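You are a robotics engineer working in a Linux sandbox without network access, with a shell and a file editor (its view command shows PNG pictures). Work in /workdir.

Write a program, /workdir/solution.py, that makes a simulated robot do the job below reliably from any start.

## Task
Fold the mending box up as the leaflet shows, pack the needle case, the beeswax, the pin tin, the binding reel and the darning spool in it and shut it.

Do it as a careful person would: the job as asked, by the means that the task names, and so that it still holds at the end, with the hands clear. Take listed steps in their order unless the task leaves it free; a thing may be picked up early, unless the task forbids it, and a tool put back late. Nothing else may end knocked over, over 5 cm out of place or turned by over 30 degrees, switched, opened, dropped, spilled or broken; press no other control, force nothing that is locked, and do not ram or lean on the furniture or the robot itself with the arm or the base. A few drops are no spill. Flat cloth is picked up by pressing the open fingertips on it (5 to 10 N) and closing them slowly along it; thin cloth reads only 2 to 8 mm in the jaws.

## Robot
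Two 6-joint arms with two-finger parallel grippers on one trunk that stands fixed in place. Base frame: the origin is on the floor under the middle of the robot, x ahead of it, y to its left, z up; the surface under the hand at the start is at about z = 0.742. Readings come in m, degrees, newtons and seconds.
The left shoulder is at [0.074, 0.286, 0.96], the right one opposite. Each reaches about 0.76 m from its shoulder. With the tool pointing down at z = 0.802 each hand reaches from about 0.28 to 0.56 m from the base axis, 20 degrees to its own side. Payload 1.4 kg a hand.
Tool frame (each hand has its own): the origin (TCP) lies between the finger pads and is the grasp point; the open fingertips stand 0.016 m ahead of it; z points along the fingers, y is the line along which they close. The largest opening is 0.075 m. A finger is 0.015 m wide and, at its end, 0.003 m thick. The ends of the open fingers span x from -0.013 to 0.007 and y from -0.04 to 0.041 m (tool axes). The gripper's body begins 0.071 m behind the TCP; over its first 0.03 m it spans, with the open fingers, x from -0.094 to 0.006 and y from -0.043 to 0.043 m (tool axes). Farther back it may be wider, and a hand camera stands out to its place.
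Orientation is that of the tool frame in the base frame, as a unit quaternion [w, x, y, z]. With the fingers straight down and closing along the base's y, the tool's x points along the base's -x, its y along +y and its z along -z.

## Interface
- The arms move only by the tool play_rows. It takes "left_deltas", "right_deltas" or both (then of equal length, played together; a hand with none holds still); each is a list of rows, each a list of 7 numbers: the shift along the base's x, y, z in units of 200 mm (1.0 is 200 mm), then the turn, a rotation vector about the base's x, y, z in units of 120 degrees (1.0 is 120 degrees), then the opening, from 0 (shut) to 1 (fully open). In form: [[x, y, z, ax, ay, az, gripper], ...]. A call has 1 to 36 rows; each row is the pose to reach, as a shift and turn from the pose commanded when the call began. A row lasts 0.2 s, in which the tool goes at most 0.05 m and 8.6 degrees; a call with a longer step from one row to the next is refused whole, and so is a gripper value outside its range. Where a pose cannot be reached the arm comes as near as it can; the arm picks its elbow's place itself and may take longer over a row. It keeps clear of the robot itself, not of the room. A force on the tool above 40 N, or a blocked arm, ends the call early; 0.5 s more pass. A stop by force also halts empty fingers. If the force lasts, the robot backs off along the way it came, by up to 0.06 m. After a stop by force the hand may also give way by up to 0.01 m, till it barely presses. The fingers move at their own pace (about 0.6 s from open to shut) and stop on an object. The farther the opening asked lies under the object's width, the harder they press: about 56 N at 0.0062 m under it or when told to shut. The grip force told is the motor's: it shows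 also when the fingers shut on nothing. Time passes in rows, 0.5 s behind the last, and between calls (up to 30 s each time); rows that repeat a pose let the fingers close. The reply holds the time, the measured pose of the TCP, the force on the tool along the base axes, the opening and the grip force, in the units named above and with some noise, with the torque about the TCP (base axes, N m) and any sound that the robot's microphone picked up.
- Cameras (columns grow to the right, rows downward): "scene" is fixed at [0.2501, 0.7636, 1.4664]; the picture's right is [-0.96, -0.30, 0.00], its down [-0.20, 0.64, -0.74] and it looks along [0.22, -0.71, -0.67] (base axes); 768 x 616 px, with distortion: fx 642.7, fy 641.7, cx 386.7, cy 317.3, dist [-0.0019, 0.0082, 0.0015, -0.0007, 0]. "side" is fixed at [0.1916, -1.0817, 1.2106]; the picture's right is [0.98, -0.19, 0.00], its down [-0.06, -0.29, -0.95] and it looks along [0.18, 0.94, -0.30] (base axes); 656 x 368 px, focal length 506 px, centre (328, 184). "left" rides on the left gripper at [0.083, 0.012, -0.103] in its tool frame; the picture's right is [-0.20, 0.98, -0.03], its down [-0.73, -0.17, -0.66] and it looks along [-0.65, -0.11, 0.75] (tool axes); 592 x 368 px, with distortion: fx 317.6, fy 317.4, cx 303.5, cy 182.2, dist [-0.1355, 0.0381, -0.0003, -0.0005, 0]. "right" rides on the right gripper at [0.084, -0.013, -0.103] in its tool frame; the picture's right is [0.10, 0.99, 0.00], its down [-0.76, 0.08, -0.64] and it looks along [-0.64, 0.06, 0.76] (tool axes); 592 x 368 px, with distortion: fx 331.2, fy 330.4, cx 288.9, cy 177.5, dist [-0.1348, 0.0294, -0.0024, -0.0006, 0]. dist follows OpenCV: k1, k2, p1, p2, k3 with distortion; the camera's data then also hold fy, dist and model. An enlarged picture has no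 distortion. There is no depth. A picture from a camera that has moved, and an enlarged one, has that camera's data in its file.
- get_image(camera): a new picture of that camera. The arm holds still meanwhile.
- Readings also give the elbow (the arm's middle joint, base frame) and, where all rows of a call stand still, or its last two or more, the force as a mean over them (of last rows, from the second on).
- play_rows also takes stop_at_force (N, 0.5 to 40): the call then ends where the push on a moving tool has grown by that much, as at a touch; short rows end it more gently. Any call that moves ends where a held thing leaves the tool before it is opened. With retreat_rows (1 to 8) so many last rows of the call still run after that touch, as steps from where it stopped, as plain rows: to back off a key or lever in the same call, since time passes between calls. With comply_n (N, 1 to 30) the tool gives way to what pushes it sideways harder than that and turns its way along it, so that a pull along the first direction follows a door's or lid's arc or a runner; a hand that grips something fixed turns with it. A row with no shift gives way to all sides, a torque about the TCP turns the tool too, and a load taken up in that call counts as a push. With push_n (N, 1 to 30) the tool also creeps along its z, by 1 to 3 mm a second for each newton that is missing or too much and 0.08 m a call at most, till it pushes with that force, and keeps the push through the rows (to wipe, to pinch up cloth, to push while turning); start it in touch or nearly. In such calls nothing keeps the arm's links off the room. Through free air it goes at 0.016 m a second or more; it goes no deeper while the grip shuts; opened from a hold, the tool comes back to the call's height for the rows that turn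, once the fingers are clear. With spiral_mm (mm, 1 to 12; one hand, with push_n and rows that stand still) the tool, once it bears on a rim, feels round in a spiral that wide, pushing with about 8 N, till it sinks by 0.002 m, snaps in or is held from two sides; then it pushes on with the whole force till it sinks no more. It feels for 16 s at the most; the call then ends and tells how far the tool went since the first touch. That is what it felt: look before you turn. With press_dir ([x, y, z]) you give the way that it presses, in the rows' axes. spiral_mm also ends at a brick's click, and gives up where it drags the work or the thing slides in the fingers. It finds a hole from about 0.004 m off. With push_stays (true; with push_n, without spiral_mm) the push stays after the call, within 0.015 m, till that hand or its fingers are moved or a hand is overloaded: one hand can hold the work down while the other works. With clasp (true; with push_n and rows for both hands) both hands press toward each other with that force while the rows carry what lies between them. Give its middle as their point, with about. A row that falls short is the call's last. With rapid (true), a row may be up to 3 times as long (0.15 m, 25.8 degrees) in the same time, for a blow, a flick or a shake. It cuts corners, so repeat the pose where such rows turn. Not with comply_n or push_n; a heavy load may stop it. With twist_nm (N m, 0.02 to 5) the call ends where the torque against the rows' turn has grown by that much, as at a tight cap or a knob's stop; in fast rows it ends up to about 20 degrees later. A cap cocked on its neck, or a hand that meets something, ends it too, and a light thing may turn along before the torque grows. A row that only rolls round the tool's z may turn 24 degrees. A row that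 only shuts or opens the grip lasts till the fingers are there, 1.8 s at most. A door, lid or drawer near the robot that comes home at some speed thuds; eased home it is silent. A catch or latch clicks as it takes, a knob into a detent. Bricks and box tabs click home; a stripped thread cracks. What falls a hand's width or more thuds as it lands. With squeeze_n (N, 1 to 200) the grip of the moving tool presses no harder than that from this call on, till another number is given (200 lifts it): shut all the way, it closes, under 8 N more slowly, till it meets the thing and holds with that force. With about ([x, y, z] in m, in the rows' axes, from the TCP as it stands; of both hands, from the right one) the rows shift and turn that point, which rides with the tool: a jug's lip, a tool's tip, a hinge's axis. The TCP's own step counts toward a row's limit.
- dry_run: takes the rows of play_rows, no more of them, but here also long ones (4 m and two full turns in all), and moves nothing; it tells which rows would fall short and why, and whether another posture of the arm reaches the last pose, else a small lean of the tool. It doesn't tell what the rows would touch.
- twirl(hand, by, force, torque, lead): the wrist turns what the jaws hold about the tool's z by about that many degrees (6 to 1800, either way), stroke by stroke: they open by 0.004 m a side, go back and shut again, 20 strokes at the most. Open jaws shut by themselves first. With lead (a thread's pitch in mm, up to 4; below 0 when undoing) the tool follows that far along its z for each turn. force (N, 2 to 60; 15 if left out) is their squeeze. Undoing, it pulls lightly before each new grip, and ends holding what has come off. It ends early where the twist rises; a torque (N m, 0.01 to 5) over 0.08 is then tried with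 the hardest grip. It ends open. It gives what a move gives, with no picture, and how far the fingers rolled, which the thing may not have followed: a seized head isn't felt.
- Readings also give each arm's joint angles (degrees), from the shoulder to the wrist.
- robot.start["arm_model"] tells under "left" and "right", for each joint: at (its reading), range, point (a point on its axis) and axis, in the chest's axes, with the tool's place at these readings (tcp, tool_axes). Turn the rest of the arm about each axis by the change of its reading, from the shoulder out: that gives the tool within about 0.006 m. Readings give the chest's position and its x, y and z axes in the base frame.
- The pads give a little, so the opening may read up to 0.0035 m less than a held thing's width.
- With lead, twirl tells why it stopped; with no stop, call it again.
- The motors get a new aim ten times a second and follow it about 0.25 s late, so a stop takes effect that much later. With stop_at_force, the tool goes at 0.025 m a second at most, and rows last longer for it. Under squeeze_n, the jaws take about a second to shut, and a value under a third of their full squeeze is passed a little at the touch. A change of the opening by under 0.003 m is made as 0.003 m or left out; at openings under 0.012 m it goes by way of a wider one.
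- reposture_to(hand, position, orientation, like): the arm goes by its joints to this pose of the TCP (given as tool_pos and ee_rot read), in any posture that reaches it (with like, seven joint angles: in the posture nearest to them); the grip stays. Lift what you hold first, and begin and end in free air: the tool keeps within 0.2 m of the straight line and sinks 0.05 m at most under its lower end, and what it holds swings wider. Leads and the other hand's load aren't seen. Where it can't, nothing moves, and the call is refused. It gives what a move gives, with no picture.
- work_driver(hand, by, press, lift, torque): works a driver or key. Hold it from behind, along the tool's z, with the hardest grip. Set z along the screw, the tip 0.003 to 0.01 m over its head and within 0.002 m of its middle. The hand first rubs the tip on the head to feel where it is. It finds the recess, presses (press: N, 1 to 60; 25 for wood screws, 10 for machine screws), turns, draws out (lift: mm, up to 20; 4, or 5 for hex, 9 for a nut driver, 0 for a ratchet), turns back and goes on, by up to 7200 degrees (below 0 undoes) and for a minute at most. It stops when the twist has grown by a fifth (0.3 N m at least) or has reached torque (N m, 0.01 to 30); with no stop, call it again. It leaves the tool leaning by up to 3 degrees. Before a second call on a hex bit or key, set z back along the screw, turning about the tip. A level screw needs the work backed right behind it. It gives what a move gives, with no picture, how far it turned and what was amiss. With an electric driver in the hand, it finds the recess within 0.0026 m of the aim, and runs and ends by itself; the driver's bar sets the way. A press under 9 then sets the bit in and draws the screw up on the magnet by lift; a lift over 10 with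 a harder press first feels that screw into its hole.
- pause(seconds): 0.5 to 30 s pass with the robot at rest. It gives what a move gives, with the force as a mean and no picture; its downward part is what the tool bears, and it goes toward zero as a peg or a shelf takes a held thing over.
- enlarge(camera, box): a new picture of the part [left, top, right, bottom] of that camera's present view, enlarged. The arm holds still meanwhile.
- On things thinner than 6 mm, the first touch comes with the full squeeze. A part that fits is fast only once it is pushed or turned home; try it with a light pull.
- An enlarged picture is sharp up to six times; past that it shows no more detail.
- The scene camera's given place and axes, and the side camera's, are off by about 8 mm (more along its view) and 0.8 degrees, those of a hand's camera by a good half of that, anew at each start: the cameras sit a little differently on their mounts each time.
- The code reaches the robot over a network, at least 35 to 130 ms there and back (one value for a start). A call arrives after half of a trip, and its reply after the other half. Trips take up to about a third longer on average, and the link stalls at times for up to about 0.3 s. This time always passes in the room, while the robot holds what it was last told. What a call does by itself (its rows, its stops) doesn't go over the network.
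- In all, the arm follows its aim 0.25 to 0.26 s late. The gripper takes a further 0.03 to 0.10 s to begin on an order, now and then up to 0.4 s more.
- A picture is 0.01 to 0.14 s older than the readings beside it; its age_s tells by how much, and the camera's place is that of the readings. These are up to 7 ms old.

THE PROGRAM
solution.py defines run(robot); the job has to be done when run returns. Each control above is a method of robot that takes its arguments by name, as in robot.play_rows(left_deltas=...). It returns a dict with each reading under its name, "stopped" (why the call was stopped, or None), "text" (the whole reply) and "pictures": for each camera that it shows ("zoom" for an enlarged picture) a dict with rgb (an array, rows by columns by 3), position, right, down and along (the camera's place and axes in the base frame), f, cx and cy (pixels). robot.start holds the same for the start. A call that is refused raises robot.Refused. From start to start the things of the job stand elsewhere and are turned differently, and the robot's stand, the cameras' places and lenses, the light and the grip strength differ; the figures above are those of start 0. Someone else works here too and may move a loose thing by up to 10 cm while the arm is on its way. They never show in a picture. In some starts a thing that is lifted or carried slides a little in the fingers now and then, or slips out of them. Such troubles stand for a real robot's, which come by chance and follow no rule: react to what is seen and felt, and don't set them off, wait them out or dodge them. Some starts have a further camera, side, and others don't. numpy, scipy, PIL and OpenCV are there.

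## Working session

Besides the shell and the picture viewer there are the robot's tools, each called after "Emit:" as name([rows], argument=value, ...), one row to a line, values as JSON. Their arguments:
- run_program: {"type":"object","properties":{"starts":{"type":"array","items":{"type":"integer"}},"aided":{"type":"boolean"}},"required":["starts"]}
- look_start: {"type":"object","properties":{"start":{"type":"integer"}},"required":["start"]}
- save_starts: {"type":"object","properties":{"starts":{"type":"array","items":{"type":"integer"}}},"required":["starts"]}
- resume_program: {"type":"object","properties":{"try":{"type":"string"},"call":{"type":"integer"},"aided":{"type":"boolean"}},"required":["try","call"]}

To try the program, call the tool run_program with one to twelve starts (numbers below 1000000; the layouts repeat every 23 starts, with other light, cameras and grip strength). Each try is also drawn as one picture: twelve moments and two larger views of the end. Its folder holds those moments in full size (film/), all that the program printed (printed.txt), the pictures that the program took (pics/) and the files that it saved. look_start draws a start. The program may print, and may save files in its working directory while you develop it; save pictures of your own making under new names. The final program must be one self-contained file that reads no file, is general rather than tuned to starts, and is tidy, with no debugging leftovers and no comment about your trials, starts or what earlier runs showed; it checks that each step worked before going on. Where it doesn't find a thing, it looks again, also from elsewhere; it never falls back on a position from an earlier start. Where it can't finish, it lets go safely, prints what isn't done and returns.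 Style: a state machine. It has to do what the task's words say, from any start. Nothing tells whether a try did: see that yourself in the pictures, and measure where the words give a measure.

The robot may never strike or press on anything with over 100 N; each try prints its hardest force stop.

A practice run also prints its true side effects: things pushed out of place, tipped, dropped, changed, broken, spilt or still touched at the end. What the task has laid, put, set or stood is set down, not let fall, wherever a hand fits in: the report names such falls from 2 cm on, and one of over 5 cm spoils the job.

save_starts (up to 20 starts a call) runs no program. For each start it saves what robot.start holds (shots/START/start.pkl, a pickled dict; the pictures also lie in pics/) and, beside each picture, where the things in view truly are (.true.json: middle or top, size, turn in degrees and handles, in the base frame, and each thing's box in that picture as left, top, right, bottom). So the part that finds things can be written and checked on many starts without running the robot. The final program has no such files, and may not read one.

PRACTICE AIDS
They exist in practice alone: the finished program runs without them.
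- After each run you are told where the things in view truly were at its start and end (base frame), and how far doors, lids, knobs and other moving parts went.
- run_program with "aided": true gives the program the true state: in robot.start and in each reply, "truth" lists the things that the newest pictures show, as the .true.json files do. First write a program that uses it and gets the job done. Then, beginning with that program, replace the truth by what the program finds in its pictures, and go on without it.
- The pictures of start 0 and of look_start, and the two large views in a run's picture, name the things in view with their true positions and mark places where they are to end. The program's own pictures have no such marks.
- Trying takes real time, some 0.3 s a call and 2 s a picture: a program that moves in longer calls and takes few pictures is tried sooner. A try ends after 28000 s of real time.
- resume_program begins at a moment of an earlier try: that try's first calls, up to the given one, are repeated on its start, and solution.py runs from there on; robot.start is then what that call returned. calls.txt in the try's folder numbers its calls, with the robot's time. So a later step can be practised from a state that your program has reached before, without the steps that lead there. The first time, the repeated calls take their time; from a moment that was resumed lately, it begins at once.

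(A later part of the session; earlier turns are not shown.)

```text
truly, at the start (base frame, m): mending box middle [0.474, 0.218, 0.745], turned 27.0 degrees; needle case middle [0.493, -0.106, 0.762], turned -141.0 degrees; mending box inside top [0.473, 0.219, 0.747], turned 27.0 degrees; beeswax middle [0.534, -0.01, 0.764], turned 18.0 degrees; pin tin middle [0.614, -0.088, 0.763], turned 70.0 degrees; binding reel middle [0.604, -0.172, 0.764], turned 165.0 degrees; darning spool middle [0.537, -0.165, 0.77], turned -41.0 degrees; mending box left side middle [0.374, 0.165, 0.745], turned to 0.0 degrees (shut 90.0, open 0.0); mending box left back ear middle [0.329, 0.252, 0.745], turned to 0.0 degrees (shut 90.0, open 0.0); mending box left front ear middle [0.42, 0.076, 0.745], turned to -0.0 degrees (shut 90.0, open 0.0); mending box back wall middle [0.429, 0.305, 0.745], turned to -0.0 degrees (shut 90.0, open 0.0); mending box left lid wing middle [0.293, 0.342, 0.745], turned to 0.0 degrees (shut 90.0, open 0.0); mending box front wall middle [0.519, 0.13, 0.745], turned to -0.0 degrees (shut 90.0, open 0.0); mending box lid middle [0.386, 0.387, 0.745], turned to 0.0 degrees (shut 90.0, open 0.0); mending box wall top middle [0.531, 0.108, 0.745], turned to -0.0 degrees (shut 90.0, open 0.0); mending box inner wall middle [0.542, 0.086, 0.745], turned to 0.0 degrees (shut 90.0, open 0.0)
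truly, at the end (base frame, m): mending box middle [0.372, 0.157, 0.745], turned -143.0 degrees; needle case middle [0.393, 0.206, 0.755], turned -112.0 degrees; mending box inside top [0.373, 0.155, 0.747], turned -143.0 degrees; beeswax middle [0.428, 0.159, 0.757], turned 68.0 degrees; pin tin middle [0.32, 0.148, 0.757], turned 137.0 degrees; binding reel middle [0.372, 0.154, 0.758], turned 158.0 degrees; darning spool middle [0.357, 0.104, 0.763], turned -78.0 degrees; mending box wall top middle [0.327, 0.215, 0.789], turned to 80.7 degrees (shut 90.0, open 0.0); mending box front wall middle [0.325, 0.218, 0.767], turned to 89.4 degrees (shut 90.0, open 0.0); mending box left front ear middle [0.378, 0.254, 0.767], turned to 89.6 degrees (shut 90.0, open 0.0); mending box inner wall middle [0.33, 0.212, 0.768], turned to 98.4 degrees (shut 90.0, open 0.0); mending box lid flap middle [0.332, 0.209, 0.765], turned to 84.0 degrees (shut 90.0, open 0.0); mending box right front ear middle [0.276, 0.176, 0.767], turned to 89.5 degrees (shut 90.0, open 0.0); mending box lid middle [0.376, 0.151, 0.785], turned to 95.4 degrees (shut 90.0, open 0.0); mending box left side middle [0.444, 0.212, 0.767], turned to 90.5 degrees (shut 90.0, open 0.0); mending box left lid wing middle [0.445, 0.206, 0.769], turned to 87.8 degrees (shut 90.0, open 0.0)
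truly, parts that move: mending box left side turns from 90 (shut) to 0 (open) degrees: 0 at the start, -0.2 to 142.9 on the way, 90.5 at the end; mending box left back ear turns from 90 (shut) to 0 (open) degrees: 0 at the start, -12.2 to 151.8 on the way, 89.4 at the end; mending box left front ear turns from 90 (shut) to 0 (open) degrees: -0 at the start, -0.9 to 148.2 on the way, 89.6 at the end; mending box back wall turns from 90 (shut) to 0 (open) degrees: -0 at the start, -1.1 to 90.6 on the way, 87.2 at the end; mending box left lid wing turns from 90 (shut) to 0 (open) degrees: 0 at the start, 0 to 148.7 on the way, 87.8 at the end; mending box front wall turns from 90 (shut) to 0 (open) degrees: -0 at the start, -0 to 91 on the way, 89.4 at the end; mending box lid turns from 90 (shut) to 0 (open) degrees: 0 at the start, -1.2 to 95.4 on the way, 95.4 at the end; mending box wall top turns from 90 (shut) to 0 (open) degrees: -0 at the start, -0 to 98.6 on the way, 80.7 at the end
The box is folded, packed and shut.

start 260: the program ran to its end; ended at 1668 s after 960 calls; force stops 1, the hardest at 40 N; side effects: none; picture: runs/060_start260/film.png
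truly, at the start (base frame, m): mending box middle [0.267, 0.282, 0.731], turned -81.0 degrees; needle case middle [0.397, -0.044, 0.748], turned -69.0 degrees; mending box inside top [0.268, 0.282, 0.733], turned -81.0 degrees; beeswax middle [0.364, 0.012, 0.749], turned 110.0 degrees; pin tin middle [0.454, 0.056, 0.749], turned -2.0 degrees; binding reel middle [0.54, 0.004, 0.749], turned -17.0 degrees; darning spool middle [0.476, -0.018, 0.755], turned -37.0 degrees; mending box right side middle [0.284, 0.17, 0.731], turned to 0.0 degrees (shut 90.0, open 0.0); mending box right front ear middle [0.185, 0.155, 0.731], turned to -0.0 degrees (shut 90.0, open 0.0); mending box right back ear middle [0.381, 0.186, 0.731], turned to 0.0 degrees (shut 90.0, open 0.0); mending box front wall middle [0.17, 0.267, 0.731], turned to -0.0 degrees (shut 90.0, open 0.0); mending box back wall middle [0.364, 0.297, 0.731], turned to 0.0 degrees (shut 90.0, open 0.0); mending box wall top middle [0.145, 0.263, 0.731], turned to -0.0 degrees (shut 90.0, open 0.0); mending box inner wall middle [0.121, 0.259, 0.731], turned to -0.0 degrees (shut 90.0, open 0.0); mending box right lid wing middle [0.474, 0.21, 0.731], turned to 0.0 degrees (shut 90.0, open 0.0); mending box left side middle [0.249, 0.394, 0.731], turned to -0.0 degrees (shut 90.0, open 0.0)
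truly, at the end (base frame, m): mending box middle [0.387, 0.296, 0.731], turned -147.0 degrees; needle case middle [0.448, 0.298, 0.741], turned -117.0 degrees; mending box inside top [0.388, 0.295, 0.733], turned -147.0 degrees; beeswax middle [0.366, 0.244, 0.743], turned -116.0 degrees; pin tin middle [0.334, 0.292, 0.743], turned 63.0 degrees; binding reel middle [0.383, 0.291, 0.742], turned 0.0 degrees; darning spool middle [0.409, 0.344, 0.749], turned -78.0 degrees; mending box wall top middle [0.347, 0.358, 0.774], turned to 90.8 degrees (shut 90.0, open 0.0); mending box front wall middle [0.345, 0.36, 0.753], turned to 89.3 degrees (shut 90.0, open 0.0); mending box inner wall middle [0.349, 0.354, 0.753], turned to 88.2 degrees (shut 90.0, open 0.0); mending box lid flap middle [0.351, 0.351, 0.752], turned to 84.6 degrees (shut 90.0, open 0.0); mending box left front ear middle [0.401, 0.393, 0.753], turned to 89.5 degrees (shut 90.0, open 0.0); mending box lid middle [0.391, 0.29, 0.772], turned to 95.0 degrees (shut 90.0, open 0.0); mending box right side middle [0.31, 0.246, 0.753], turned to 89.5 degrees (shut 90.0, open 0.0); mending box right lid wing middle [0.316, 0.244, 0.755], turned to 87.9 degrees (shut 90.0, open 0.0); mending box left lid wing middle [0.463, 0.34, 0.755], turned to 87.8 degrees (shut 90.0, open 0.0)
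truly, parts that move: mending box right side turns from 90 (shut) to 0 (open) degrees: 0 at the start, -0.3 to 144.4 on the way, 89.5 at the end; mending box right front ear turns from 90 (shut) to 0 (open) degrees: -0 at the start, -7.3 to 153.2 on the way, 89.5 at the end; mending box right back ear turns from 90 (shut) to 0 (open) degrees: 0 at the start, -15.8 to 150.3 on the way, 89.3 at the end; mending box front wall turns from 90 (shut) to 0 (open) degrees: -0 at the start, -0 to 90.8 on the way, 89.3 at the end; mending box back wall turns from 90 (shut) to 0 (open) degrees: 0 at the start, -1.1 to 90.6 on the way, 87.2 at the end; mending box wall top turns from 90 (shut) to 0 (open) degrees: -0 at the start, -0 to 98.5 on the way, 90.8 at the end; mending box inner wall turns from 90 (shut) to 0 (open) degrees: -0 at the start, -0 to 110.1 on the way, 88.2 at the end; mending box right lid wing turns from 90 (shut) to 0 (open) degrees: 0 at the start, 0 to 149.1 on the way, 87.9 at the end
The box is folded, packed and shut.

start 262: the program ran to its end; ended at 1694 s after 921 calls; force stops 0; side effects: none; picture: runs/060_start262/film.png
truly, at the start (base frame, m): mending box middle [0.411, 0.292, 0.735], turned 23.0 degrees; needle case middle [0.473, -0.258, 0.752], turned -101.0 degrees; mending box inside top [0.41, 0.294, 0.736], turned 23.0 degrees; beeswax middle [0.405, -0.215, 0.752], turned 174.0 degrees; pin tin middle [0.515, -0.092, 0.752], turned 23.0 degrees; binding reel middle [0.43, -0.17, 0.752], turned -26.0 degrees; darning spool middle [0.522, -0.192, 0.756], turned -88.0 degrees; mending box left front ear middle [0.346, 0.155, 0.735], turned to -0.0 degrees (shut 90.0, open 0.0); mending box front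 wall middle [0.449, 0.202, 0.735], turned to -0.0 degrees (shut 90.0, open 0.0); mending box wall top middle [0.459, 0.179, 0.735], turned to -0.0 degrees (shut 90.0, open 0.0); mending box inner wall middle [0.469, 0.156, 0.735], turned to 0.0 degrees (shut 90.0, open 0.0); mending box left side middle [0.307, 0.247, 0.735], turned to 0.0 degrees (shut 90.0, open 0.0); notions board middle [0.473, -0.181, 0.738], turned -19.0 degrees; mending box left back ear middle [0.268, 0.337, 0.735], turned to 0.0 degrees (shut 90.0, open 0.0); mending box right front ear middle [0.554, 0.244, 0.735], turned to -0.0 degrees (shut 90.0, open 0.0); mending box back wall middle [0.372, 0.382, 0.735], turned to -0.0 degrees (shut 90.0, open 0.0)
truly, at the end (base frame, m): mending box middle [0.416, 0.168, 0.735], turned -140.0 degrees; needle case middle [0.433, 0.215, 0.746], turned -140.0 degrees; mending box inside top [0.417, 0.167, 0.736], turned -140.0 degrees; beeswax middle [0.424, 0.168, 0.747], turned -169.0 degrees; pin tin middle [0.364, 0.161, 0.747], turned -27.0 degrees; binding reel middle [0.473, 0.175, 0.747], turned -105.0 degrees; darning spool middle [0.402, 0.115, 0.751], turned -138.0 degrees; mending box wall top middle [0.369, 0.224, 0.778], turned to 85.0 degrees (shut 90.0, open 0.0); mending box right front ear middle [0.319, 0.182, 0.757], turned to 89.5 degrees (shut 90.0, open 0.0); mending box front wall middle [0.367, 0.227, 0.757], turned to 89.3 degrees (shut 90.0, open 0.0); mending box inner wall middle [0.371, 0.221, 0.757], turned to 94.1 degrees (shut 90.0, open 0.0); mending box lid flap middle [0.374, 0.218, 0.755], turned to 84.5 degrees (shut 90.0, open 0.0); mending box right side middle [0.346, 0.109, 0.757], turned to 89.5 degrees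 (shut 90.0, open 0.0); mending box right lid wing middle [0.352, 0.108, 0.759], turned to 87.7 degrees (shut 90.0, open 0.0); mending box lid middle [0.421, 0.163, 0.775], turned to 95.0 degrees (shut 90.0, open 0.0); mending box left front ear middle [0.418, 0.266, 0.757], turned to 89.5 degrees (shut 90.0, open 0.0)
truly, parts that move: mending box left front ear turns from 90 (shut) to 0 (open) degrees: -0 at the start, -14.8 to 154.6 on the way, 89.5 at the end; mending box front wall turns from 90 (shut) to 0 (open) degrees: -0 at the start, -0 to 90.9 on the way, 89.3 at the end; mending box wall top turns from 90 (shut) to 0 (open) degrees: -0 at the start, -0 to 98.6 on the way, 85 at the end; mending box inner wall turns from 90 (shut) to 0 (open) degrees: 0 at the start, 0 to 108.8 on the way, 94.1 at the end; mending box left side turns from 90 (shut) to 0 (open) degrees: 0 at the start, -0.5 to 143.2 on the way, 89.5 at the end; mending box left back ear turns from 90 (shut) to 0 (open) degrees: 0 at the start, -12.8 to 150.4 on the way, 89.3 at the end; mending box right front ear turns from 90 (shut) to 0 (open) degrees: -0 at the start, -6.6 to 150.8 on the way, 89.5 at the end; mending box back wall turns from 90 (shut) to 0 (open) degrees: -0 at the start, -1.5 to 90.6 on the way, 87.2 at the end
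The box is folded, packed and shut.

start 265: the program ran to its end; ended at 1605 s after 910 calls; force stops 0; side effects: none; picture: runs/060_start265/film.png
truly, at the start (base frame, m): mending box middle [0.426, 0.171, 0.733], turned 3.0 degrees; needle case middle [0.516, -0.272, 0.751], turned -38.0 degrees; mending box inside top [0.426, 0.172, 0.735], turned 3.0 degrees; beeswax middle [0.582, -0.306, 0.751], turned -44.0 degrees; pin tin middle [0.568, -0.16, 0.752], turned -144.0 degrees; binding reel middle [0.49, -0.198, 0.751], turned -115.0 degrees; darning spool middle [0.578, -0.217, 0.757], turned -13.0 degrees; mending box left front ear middle [0.318, 0.065, 0.733], turned to -0.0 degrees (shut 90.0, open 0.0); mending box left side middle [0.313, 0.166, 0.733], turned to 0.0 degrees (shut 90.0, open 0.0); mending box wall top middle [0.432, 0.048, 0.733], turned to -0.0 degrees (shut 90.0, open 0.0); mending box inner wall middle [0.433, 0.023, 0.733], turned to 0.0 degrees (shut 90.0, open 0.0); mending box front wall middle [0.43, 0.073, 0.733], turned to -0.0 degrees (shut 90.0, open 0.0); mending box left back ear middle [0.309, 0.263, 0.733], turned to 0.0 degrees (shut 90.0, open 0.0); mending box right front ear middle [0.543, 0.076, 0.733], turned to -0.0 degrees (shut 90.0, open 0.0); mending box back wall middle [0.422, 0.269, 0.733], turned to -0.0 degrees (shut 90.0, open 0.0); notions board middle [0.553, -0.228, 0.737], turned -8.0 degrees
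truly, at the end (base frame, m): mending box middle [0.42, 0.197, 0.733], turned -137.0 degrees; needle case middle [0.429, 0.242, 0.745], turned 43.0 degrees; beeswax middle [0.404, 0.137, 0.745], turned 43.0 degrees; pin tin middle [0.366, 0.183, 0.745], turned -41.0 degrees; binding reel middle [0.481, 0.209, 0.744], turned 169.0 degrees; darning spool middle [0.419, 0.194, 0.751], turned 90.0 degrees; mending box wall top middle [0.369, 0.251, 0.777], turned to 83.6 degrees (shut 90.0, open 0.0); mending box front wall middle [0.367, 0.253, 0.755], turned to 89.3 degrees (shut 90.0, open 0.0); mending box inner wall middle [0.372, 0.248, 0.756], turned to 95.4 degrees (shut 90.0, open 0.0); mending box right front ear middle [0.322, 0.207, 0.755], turned to 89.5 degrees (shut 90.0, open 0.0); mending box lid flap middle [0.375, 0.245, 0.754], turned to 84.6 degrees (shut 90.0, open 0.0)
truly, parts that move: mending box left front ear turns from 90 (shut) to 0 (open) degrees: -0 at the start, -18.4 to 155.9 on the way, 89.5 at the end; mending box left side turns from 90 (shut) to 0 (open) degrees: 0 at the start, -0.5 to 144.3 on the way, 89.5 at the end; mending box wall top turns from 90 (shut) to 0 (open) degrees: -0 at the start, -0 to 98.2 on the way, 83.6 at the end; mending box inner wall turns from 90 (shut) to 0 (open) degrees: 0 at the start, 0 to 109.9 on the way, 95.4 at the end; mending box front wall turns from 90 (shut) to 0 (open) degrees: -0 at the start, -0 to 90.9 on the way, 89.3 at the end; mending box left back ear turns from 90 (shut) to 0 (open) degrees: 0 at the start, -15.4 to 151.8 on the way, 89.3 at the end; mending box right front ear turns from 90 (shut) to 0 (open) degrees: -0 at the start, -7.9 to 156.7 on the way, 89.5 at the end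; mending box back wall turns from 90 (shut) to 0 (open) degrees: -0 at the start, -1 to 90.6 on the way, 87.2 at the end
The box is folded, packed and shut.

start 268: the program ran to its end; ended at 1576 s after 907 calls; force stops 0; side effects: none; picture: runs/060_start268/film.png
truly, at the start (base frame, m): mending box middle [0.429, 0.131, 0.738], turned -84.0 degrees; needle case middle [0.561, -0.161, 0.755], turned -140.0 degrees; mending box inside top [0.431, 0.131, 0.74], turned -84.0 degrees; beeswax middle [0.521, -0.253, 0.755], turned -96.0 degrees; pin tin middle [0.437, -0.237, 0.756], turned -166.0 degrees; binding reel middle [0.414, -0.116, 0.756], turned 93.0 degrees; darning spool middle [0.47, -0.139, 0.76], turned 156.0 degrees; mending box right front ear middle [0.342, 0.008, 0.738], turned to -0.0 degrees (shut 90.0, open 0.0); mending box inner wall middle [0.282, 0.115, 0.738], turned to 0.0 degrees (shut 90.0, open 0.0); mending box wall top middle [0.307, 0.117, 0.738], turned to -0.0 degrees (shut 90.0, open 0.0); mending box front wall middle [0.331, 0.12, 0.738], turned to -0.0 degrees (shut 90.0, open 0.0); mending box right side middle [0.442, 0.019, 0.738], turned to 0.0 degrees (shut 90.0, open 0.0); notions board middle [0.486, -0.185, 0.741], turned 50.0 degrees; mending box left front ear middle [0.317, 0.232, 0.738], turned to -0.0 degrees (shut 90.0, open 0.0); mending box left side middle [0.416, 0.244, 0.738], turned to 0.0 degrees (shut 90.0, open 0.0); mending box right back ear middle [0.539, 0.03, 0.738], turned to 0.0 degrees (shut 90.0, open 0.0)
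truly, at the end (base frame, m): mending box middle [0.414, 0.193, 0.738], turned -138.0 degrees; needle case middle [0.418, 0.193, 0.749], turned -138.0 degrees; mending box inside top [0.415, 0.192, 0.74], turned -138.0 degrees; beeswax middle [0.401, 0.139, 0.749], turned 12.0 degrees; pin tin middle [0.43, 0.243, 0.75], turned 161.0 degrees; binding reel middle [0.466, 0.201, 0.75], turned 90.0 degrees; darning spool middle [0.362, 0.181, 0.754], turned 107.0 degrees; mending box wall top middle [0.364, 0.248, 0.782], turned to 86.3 degrees (shut 90.0, open 0.0); mending box front wall middle [0.362, 0.25, 0.76], turned to 89.3 degrees (shut 90.0, open 0.0); mending box inner wall middle [0.367, 0.245, 0.761], turned to 92.8 degrees (shut 90.0, open 0.0); mending box left front ear middle [0.412, 0.29, 0.76], turned to 89.5 degrees (shut 90.0, open 0.0); mending box right front ear middle [0.316, 0.204, 0.76], turned to 89.5 degrees (shut 90.0, open 0.0); mending box lid flap middle [0.37, 0.241, 0.759], turned to 84.7 degrees (shut 90.0, open 0.0); mending box lid middle [0.418, 0.188, 0.779], turned to 94.8 degrees (shut 90.0, open 0.0); mending box left side middle [0.482, 0.254, 0.76], turned to 89.9 degrees (shut 90.0, open 0.0); mending box left lid wing middle [0.482, 0.248, 0.763], turned to 88.4 degrees (shut 90.0, open 0.0)
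truly, parts that move: mending box right front ear turns from 90 (shut) to 0 (open) degrees: -0 at the start, -14.8 to 148.5 on the way, 89.5 at the end; mending box inner wall turns from 90 (shut) to 0 (open) degrees: 0 at the start, 0 to 108.6 on the way, 92.8 at the end; mending box wall top turns from 90 (shut) to 0 (open) degrees: -0 at the start, -0 to 98.6 on the way, 86.3 at the end; mending box front wall turns from 90 (shut) to 0 (open) degrees: -0 at the start, -0 to 90.7 on the way, 89.3 at the end; mending box right side turns from 90 (shut) to 0 (open) degrees: 0 at the start, 0 to 144.2 on the way, 89.5 at the end; mending box left front ear turns from 90 (shut) to 0 (open) degrees: -0 at the start, -24.8 to 149.4 on the way, 89.5 at the end; mending box left side turns from 90 (shut) to 0 (open) degrees: 0 at the start, 0 to 146.4 on the way, 89.9 at the end; mending box right back ear turns from 90 (shut) to 0 (open) degrees: 0 at the start, -18.5 to 149.8 on the way, 89.3 at the end
The box is folded, packed and shut.

start 270: the program ran to its end; ended at 1594 s after 945 calls; force stops 0; side effects: none; picture: runs/060_start270/film.png
truly, at the start (base frame, m): mending box middle [0.341, 0.143, 0.747], turned -96.0 degrees; needle case middle [0.351, -0.123, 0.764], turned -152.0 degrees; mending box inside top [0.342, 0.143, 0.748], turned -96.0 degrees; beeswax middle [0.426, -0.11, 0.764], turned 164.0 degrees; pin tin middle [0.451, -0.177, 0.765], turned 144.0 degrees; binding reel middle [0.448, -0.232, 0.765], turned -92.0 degrees; darning spool middle [0.366, -0.196, 0.768], turned -109.0 degrees; mending box right front ear middle [0.229, 0.041, 0.747], turned to -0.0 degrees (shut 90.0, open 0.0); notions board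 middle [0.42, -0.166, 0.75], turned -163.0 degrees; mending box right side middle [0.329, 0.03, 0.747], turned to 0.0 degrees (shut 90.0, open 0.0); mending box front wall middle [0.243, 0.153, 0.747], turned to -0.0 degrees (shut 90.0, open 0.0); mending box wall top middle [0.218, 0.156, 0.747], turned to -0.0 degrees (shut 90.0, open 0.0); mending box inner wall middle [0.194, 0.159, 0.747], turned to 0.0 degrees (shut 90.0, open 0.0); mending box right back ear middle [0.426, 0.02, 0.747], turned to 0.0 degrees (shut 90.0, open 0.0); mending box back wall middle [0.438, 0.132, 0.747], turned to -0.0 degrees (shut 90.0, open 0.0); mending box left front ear middle [0.253, 0.266, 0.747], turned to -0.0 degrees (shut 90.0, open 0.0)
truly, at the end (base frame, m): mending box middle [0.374, 0.24, 0.747], turned -144.0 degrees; needle case middle [0.395, 0.292, 0.758], turned -174.0 degrees; mending box inside top [0.375, 0.239, 0.748], turned -144.0 degrees; beeswax middle [0.372, 0.232, 0.758], turned -144.0 degrees; pin tin middle [0.354, 0.185, 0.759], turned 91.0 degrees; binding reel middle [0.323, 0.234, 0.759], turned -55.0 degrees; darning spool middle [0.421, 0.233, 0.763], turned 3.0 degrees; mending box wall top middle [0.331, 0.3, 0.79], turned to 80.6 degrees (shut 90.0, open 0.0); mending box front wall middle [0.329, 0.302, 0.768], turned to 89.4 degrees (shut 90.0, open 0.0); mending box inner wall middle [0.333, 0.297, 0.77], turned to 98.7 degrees (shut 90.0, open 0.0); mending box right front ear middle [0.279, 0.262, 0.768], turned to 89.5 degrees (shut 90.0, open 0.0); mending box lid flap middle [0.336, 0.293, 0.769], turned to 85.0 degrees (shut 90.0, open 0.0); mending box left front ear middle [0.384, 0.337, 0.768], turned to 89.5 degrees (shut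 90.0, open 0.0); mending box lid middle [0.378, 0.234, 0.788], turned to 94.2 degrees (shut 90.0, open 0.0); mending box right side middle [0.3, 0.187, 0.768], turned to 89.4 degrees (shut 90.0, open 0.0); mending box right lid wing middle [0.306, 0.185, 0.772], turned to 88.2 degrees (shut 90.0, open 0.0)
truly, parts that move: mending box right front ear turns from 90 (shut) to 0 (open) degrees: -0 at the start, -15.5 to 148.1 on the way, 89.5 at the end; mending box right side turns from 90 (shut) to 0 (open) degrees: 0 at the start, 0 to 144.6 on the way, 89.4 at the end; mending box front wall turns from 90 (shut) to 0 (open) degrees: -0 at the start, -0 to 90.8 on the way, 89.4 at the end; mending box wall top turns from 90 (shut) to 0 (open) degrees: -0 at the start, -0 to 98.4 on the way, 80.6 at the end; mending box inner wall turns from 90 (shut) to 0 (open) degrees: 0 at the start, 0 to 109.1 on the way, 98.7 at the end; mending box right back ear turns from 90 (shut) to 0 (open) degrees: 0 at the start, -19.5 to 152.9 on the way, 89.4 at the end; mending box back wall turns from 90 (shut) to 0 (open) degrees: -0 at the start, -1.2 to 90.6 on the way, 87.1 at the end; mending box left front ear turns from 90 (shut) to 0 (open) degrees: -0 at the start, -8 to 151.9 on the way, 89.5 at the end
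The box is folded, packed and shut.

start 271: the program ran to its end; ended at 1668 s after 922 calls; force stops 0; side effects: none; picture: runs/060_start271/film.png
truly, at the start (base frame, m): mending box middle [0.409, 0.192, 0.742], turned -49.0 degrees; needle case middle [0.517, -0.211, 0.759], turned -22.0 degrees; mending box inside top [0.41, 0.193, 0.743], turned -49.0 degrees; beeswax middle [0.515, -0.129, 0.759], turned 44.0 degrees; pin tin middle [0.575, -0.125, 0.76], turned -82.0 degrees; binding reel middle [0.665, -0.204, 0.76], turned 62.0 degrees; darning spool middle [0.608, -0.204, 0.763], turned -128.0 degrees; mending box wall top middle [0.316, 0.111, 0.742], turned to -0.0 degrees (shut 90.0, open 0.0); mending box inner wall middle [0.298, 0.095, 0.742], turned to 0.0 degrees (shut 90.0, open 0.0); mending box front wall middle [0.335, 0.127, 0.742], turned to -0.0 degrees (shut 90.0, open 0.0); mending box right front ear middle [0.408, 0.041, 0.742], turned to -0.0 degrees (shut 90.0, open 0.0); mending box left front ear middle [0.259, 0.211, 0.742], turned to -0.0 degrees (shut 90.0, open 0.0); mending box right side middle [0.483, 0.106, 0.742], turned to 0.0 degrees (shut 90.0, open 0.0); mending box left side middle [0.335, 0.277, 0.742], turned to 0.0 degrees (shut 90.0, open 0.0); mending box back wall middle [0.483, 0.256, 0.742], turned to -0.0 degrees (shut 90.0, open 0.0); mending box right back ear middle [0.557, 0.171, 0.742], turned to 0.0 degrees (shut 90.0, open 0.0)
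truly, at the end (base frame, m): mending box middle [0.421, 0.134, 0.742], turned 150.0 degrees; needle case middle [0.421, 0.135, 0.753], turned 60.0 degrees; mending box inside top [0.42, 0.133, 0.743], turned 150.0 degrees; beeswax middle [0.478, 0.138, 0.753], turned 30.0 degrees; pin tin middle [0.396, 0.182, 0.754], turned -7.0 degrees; binding reel middle [0.366, 0.127, 0.754], turned 156.0 degrees; darning spool middle [0.443, 0.085, 0.757], turned -52.0 degrees; mending box right front ear middle [0.402, 0.23, 0.764], turned to 89.5 degrees (shut 90.0, open 0.0); mending box right side middle [0.342, 0.18, 0.764], turned to 89.4 degrees (shut 90.0, open 0.0); mending box right lid wing middle [0.343, 0.174, 0.767], turned to 87.4 degrees (shut 90.0, open 0.0)
truly, parts that move: mending box wall top turns from 90 (shut) to 0 (open) degrees: -0 at the start, -0 to 98.6 on the way, 82.2 at the end; mending box inner wall turns from 90 (shut) to 0 (open) degrees: 0 at the start, 0 to 110.6 on the way, 96.7 at the end; mending box front wall turns from 90 (shut) to 0 (open) degrees: -0 at the start, -0.3 to 90.7 on the way, 89.4 at the end; mending box right front ear turns from 90 (shut) to 0 (open) degrees: -0 at the start, -7.1 to 149.1 on the way, 89.5 at the end; mending box left front ear turns from 90 (shut) to 0 (open) degrees: -0 at the start, -22 to 155 on the way, 89.5 at the end; mending box right side turns from 90 (shut) to 0 (open) degrees: 0 at the start, -0.8 to 144.4 on the way, 89.4 at the end; mending box left side turns from 90 (shut) to 0 (open) degrees: 0 at the start, 0 to 145.6 on the way, 89.4 at the end; mending box back wall turns from 90 (shut) to 0 (open) degrees: -0 at the start, -1.2 to 90.6 on the way, 87.2 at the end
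The box is folded, packed and shut.

start 272: the program ran to its end; ended at 1886 s after 1002 calls; force stops 0; side effects: none; picture: runs/060_start272/film.png
truly, at the start (base frame, m): mending box middle [0.388, 0.129, 0.747], turned -101.0 degrees; needle case middle [0.606, -0.18, 0.763], turned -46.0 degrees; mending box inside top [0.39, 0.128, 0.748], turned -101.0 degrees; beeswax middle [0.555, -0.248, 0.763], turned -33.0 degrees; pin tin middle [0.486, -0.229, 0.764], turned 47.0 degrees; binding reel middle [0.425, -0.123, 0.764], turned -127.0 degrees; darning spool middle [0.509, -0.139, 0.768], turned 8.0 degrees; mending box front wall middle [0.292, 0.147, 0.747], turned to -0.0 degrees (shut 90.0, open 0.0); mending box wall top middle [0.267, 0.152, 0.747], turned to -0.0 degrees (shut 90.0, open 0.0); mending box right front ear middle [0.268, 0.037, 0.747], turned to -0.0 degrees (shut 90.0, open 0.0); mending box inner wall middle [0.243, 0.157, 0.747], turned to 0.0 degrees (shut 90.0, open 0.0); mending box right side middle [0.367, 0.018, 0.747], turned to 0.0 degrees (shut 90.0, open 0.0); mending box left front ear middle [0.312, 0.259, 0.747], turned to -0.0 degrees (shut 90.0, open 0.0); mending box left side middle [0.41, 0.24, 0.747], turned to 0.0 degrees (shut 90.0, open 0.0); mending box back wall middle [0.485, 0.11, 0.747], turned to -0.0 degrees (shut 90.0, open 0.0); mending box right back ear middle [0.463, -0.001, 0.747], turned to 0.0 degrees (shut 90.0, open 0.0)
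truly, at the end (base frame, m): mending box middle [0.31, 0.208, 0.747], turned -161.0 degrees; needle case middle [0.311, 0.203, 0.757], turned 21.0 degrees; mending box inside top [0.311, 0.206, 0.748], turned -161.0 degrees; beeswax middle [0.28, 0.161, 0.758], turned -40.0 degrees; pin tin middle [0.341, 0.242, 0.758], turned -3.0 degrees; binding reel middle [0.257, 0.216, 0.759], turned 81.0 degrees; darning spool middle [0.371, 0.187, 0.762], turned 36.0 degrees; mending box wall top middle [0.286, 0.277, 0.79], turned to 80.3 degrees (shut 90.0, open 0.0); mending box front wall middle [0.284, 0.28, 0.768], turned to 89.4 degrees (shut 90.0, open 0.0); mending box right front ear middle [0.225, 0.255, 0.769], turned to 89.5 degrees (shut 90.0, open 0.0); mending box inner wall middle [0.287, 0.273, 0.77], turned to 98.6 degrees (shut 90.0, open 0.0); mending box left front ear middle [0.346, 0.298, 0.767], turned to 89.6 degrees (shut 90.0, open 0.0); mending box right side middle [0.223, 0.177, 0.768], turned to 89.1 degrees (shut 90.0, open 0.0); mending box left side middle [0.396, 0.238, 0.768], turned to 91.6 degrees (shut 90.0, open 0.0); mending box right lid wing middle [0.269, 0.063, 0.852], turned to 88.5 degrees (shut 90.0, open 0.0); mending box right back ear middle [0.271, 0.116, 0.768], turned to 90.0 degrees (shut 90.0, open 0.0)
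truly, parts that move: mending box front wall turns from 90 (shut) to 0 (open) degrees: -0 at the start, -0 to 91.2 on the way, 89.4 at the end; mending box wall top turns from 90 (shut) to 0 (open) degrees: -0 at the start, -0 to 98.2 on the way, 80.3 at the end; mending box right front ear turns from 90 (shut) to 0 (open) degrees: -0 at the start, -9 to 148.1 on the way, 89.5 at the end; mending box inner wall turns from 90 (shut) to 0 (open) degrees: 0 at the start, 0 to 109.4 on the way, 98.6 at the end; mending box right side turns from 90 (shut) to 0 (open) degrees: 0 at the start, 0 to 141.7 on the way, 89.1 at the end; mending box left front ear turns from 90 (shut) to 0 (open) degrees: -0 at the start, -14.6 to 154.9 on the way, 89.6 at the end; mending box left side turns from 90 (shut) to 0 (open) degrees: 0 at the start, 0 to 144.1 on the way, 91.6 at the end; mending box back wall turns from 90 (shut) to 0 (open) degrees: -0 at the start, -1.3 to 90.8 on the way, 44.7 at the end
Not done: fold the wings and the flap, shut the lid.
Trouble in trying to raise the side walls: the crease earL has not bent.
Trouble in trying to fold the wings and the flap: there is no room for the hands.

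start 273: the program ran to its end; ended at 1472 s after 890 calls; force stops 0; side effects: none; picture: runs/060_start273/film.png
truly, at the start (base frame, m): mending box middle [0.35, 0.143, 0.74], turned -74.0 degrees; needle case middle [0.394, -0.136, 0.756], turned 169.0 degrees; mending box inside top [0.351, 0.143, 0.741], turned -74.0 degrees; beeswax middle [0.368, -0.085, 0.757], turned 19.0 degrees; pin tin middle [0.448, -0.064, 0.758], turned 161.0 degrees; binding reel middle [0.544, -0.154, 0.758], turned 10.0 degrees; darning spool middle [0.461, -0.145, 0.762], turned 82.0 degrees; mending box back wall middle [0.444, 0.17, 0.74], turned to -0.0 degrees (shut 90.0, open 0.0); mending box left side middle [0.319, 0.252, 0.74], turned to 0.0 degrees (shut 90.0, open 0.0); mending box front wall middle [0.255, 0.116, 0.74], turned to -0.0 degrees (shut 90.0, open 0.0); mending box right side middle [0.381, 0.034, 0.74], turned to 0.0 degrees (shut 90.0, open 0.0); mending box left back ear middle [0.413, 0.278, 0.74], turned to 0.0 degrees (shut 90.0, open 0.0); mending box wall top middle [0.231, 0.109, 0.74], turned to -0.0 degrees (shut 90.0, open 0.0); mending box right back ear middle [0.474, 0.061, 0.74], turned to 0.0 degrees (shut 90.0, open 0.0); mending box left front ear middle [0.223, 0.224, 0.74], turned to -0.0 degrees (shut 90.0, open 0.0); mending box inner wall middle [0.208, 0.103, 0.74], turned to -0.0 degrees (shut 90.0, open 0.0)
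truly, at the end (base frame, m): mending box middle [0.384, 0.245, 0.74], turned -147.0 degrees; needle case middle [0.364, 0.188, 0.75], turned -177.0 degrees; mending box inside top [0.385, 0.243, 0.741], turned -147.0 degrees; beeswax middle [0.331, 0.241, 0.751], turned -57.0 degrees; pin tin middle [0.409, 0.287, 0.752], turned -164.0 degrees; binding reel middle [0.379, 0.243, 0.752], turned -75.0 degrees; darning spool middle [0.438, 0.241, 0.756], turned 56.0 degrees; mending box wall top middle [0.345, 0.306, 0.784], turned to 81.0 degrees (shut 90.0, open 0.0); mending box right front ear middle [0.29, 0.271, 0.762], turned to 89.5 degrees (shut 90.0, open 0.0); mending box front wall middle [0.343, 0.309, 0.762], turned to 89.4 degrees (shut 90.0, open 0.0); mending box inner wall middle [0.347, 0.303, 0.763], turned to 98.0 degrees (shut 90.0, open 0.0); mending box lid flap middle [0.349, 0.299, 0.762], turned to 85.1 degrees (shut 90.0, open 0.0); mending box left front ear middle [0.399, 0.341, 0.762], turned to 89.5 degrees (shut 90.0, open 0.0); mending box lid middle [0.388, 0.239, 0.781], turned to 94.5 degrees (shut 90.0, open 0.0); mending box right side middle [0.307, 0.195, 0.762], turned to 89.4 degrees (shut 90.0, open 0.0); mending box right lid wing middle [0.314, 0.193, 0.765], turned to 88.3 degrees (shut 90.0, open 0.0)
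truly, parts that move: mending box back wall turns from 90 (shut) to 0 (open) degrees: -0 at the start, -1 to 90.6 on the way, 87.1 at the end; mending box left side turns from 90 (shut) to 0 (open) degrees: 0 at the start, 0 to 145.1 on the way, 89.4 at the end; mending box front wall turns from 90 (shut) to 0 (open) degrees: -0 at the start, -0.2 to 91.1 on the way, 89.4 at the end; mending box right side turns from 90 (shut) to 0 (open) degrees: 0 at the start, 0 to 140.9 on the way, 89.4 at the end; mending box left back ear turns from 90 (shut) to 0 (open) degrees: 0 at the start, -18 to 149.9 on the way, 89.3 at the end; mending box wall top turns from 90 (shut) to 0 (open) degrees: -0 at the start, -0 to 98.7 on the way, 81 at the end; mending box right back ear turns from 90 (shut) to 0 (open) degrees: 0 at the start, -10.4 to 152.7 on the way, 89.3 at the end; mending box left front ear turns from 90 (shut) to 0 (open) degrees: -0 at the start, -20.7 to 156.5 on the way, 89.5 at the end
The box is folded, packed and shut.
```

```bash
cd /workdir; ls runs/060_start256 runs/060_start256/pics | head -30; sed -n 1,3p runs/060_start256/calls.txt | cut -c1-300; grep -n -i "stopped\|left the" runs/060_start256/calls.txt | cut -c1-250 | head -20; cat pic.py
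```

```text
runs/060_start256:
calls.txt
film
film.png
pics
printed.txt
solution.py

runs/060_start256/pics:
000_left.json
000_left.png
000_right.json
000_right.png
000_scene.json
000_scene.png
000_side.json
000_side.png
004_scene.json
004_scene.png
005_scene.json
005_scene.png
006_zoom.json
006_zoom.png
007_side.json
007_side.png
008_zoom.json
008_zoom.png
009_scene.json
009_scene.png
012_left.json
1 3.8 s play_rows
2 6.3 s play_rows
3 6.3 s get_image
"""pic.py run scale calls... : montage of the pictures taken at these calls"""
import sys,glob,cv2,numpy as np
d=glob.glob('runs/%s*'%sys.argv[1])[0]; k=float(sys.argv[2]); want=list(map(int,sys.argv[3:]))
pc=[int(c[0]) for c in map(str.split,open(d+'/calls.txt')) if c[-1] in('get_image','enlarge')]
P=sorted(glob.glob(d+'/pics/*.png'),key=lambda p:int(p.split('/')[-1].split('_')[0])); n=min(len(P),len(pc)); P,pc=P[-n:],pc[-n:]
I=[]
for w in want:
    j=int(np.argmin(np.abs(np.array(pc)-w))); im=cv2.imread(P[j]); s=k*700/im.shape[1]; im=cv2.resize(im,(int(k*700),int(im.shape[0]*s)))
    cv2.putText(im,str(pc[j]),(4,16),0,.5,(0,255,255)); I.append(im)
h=max(i.shape[0] for i in I); I=[np.pad(i,((0,h-i.shape[0]),(0,0),(0,0))) for i in I]; c=min(len(I),max(1,int(2.2/k))); I+=[0*I[0]]*(-len(I)%c)
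cv2.imwrite('/tmp/m.png',np.vstack([np.hstack(I[i:i+c]) for i in range(0,len(I),c)]))
```

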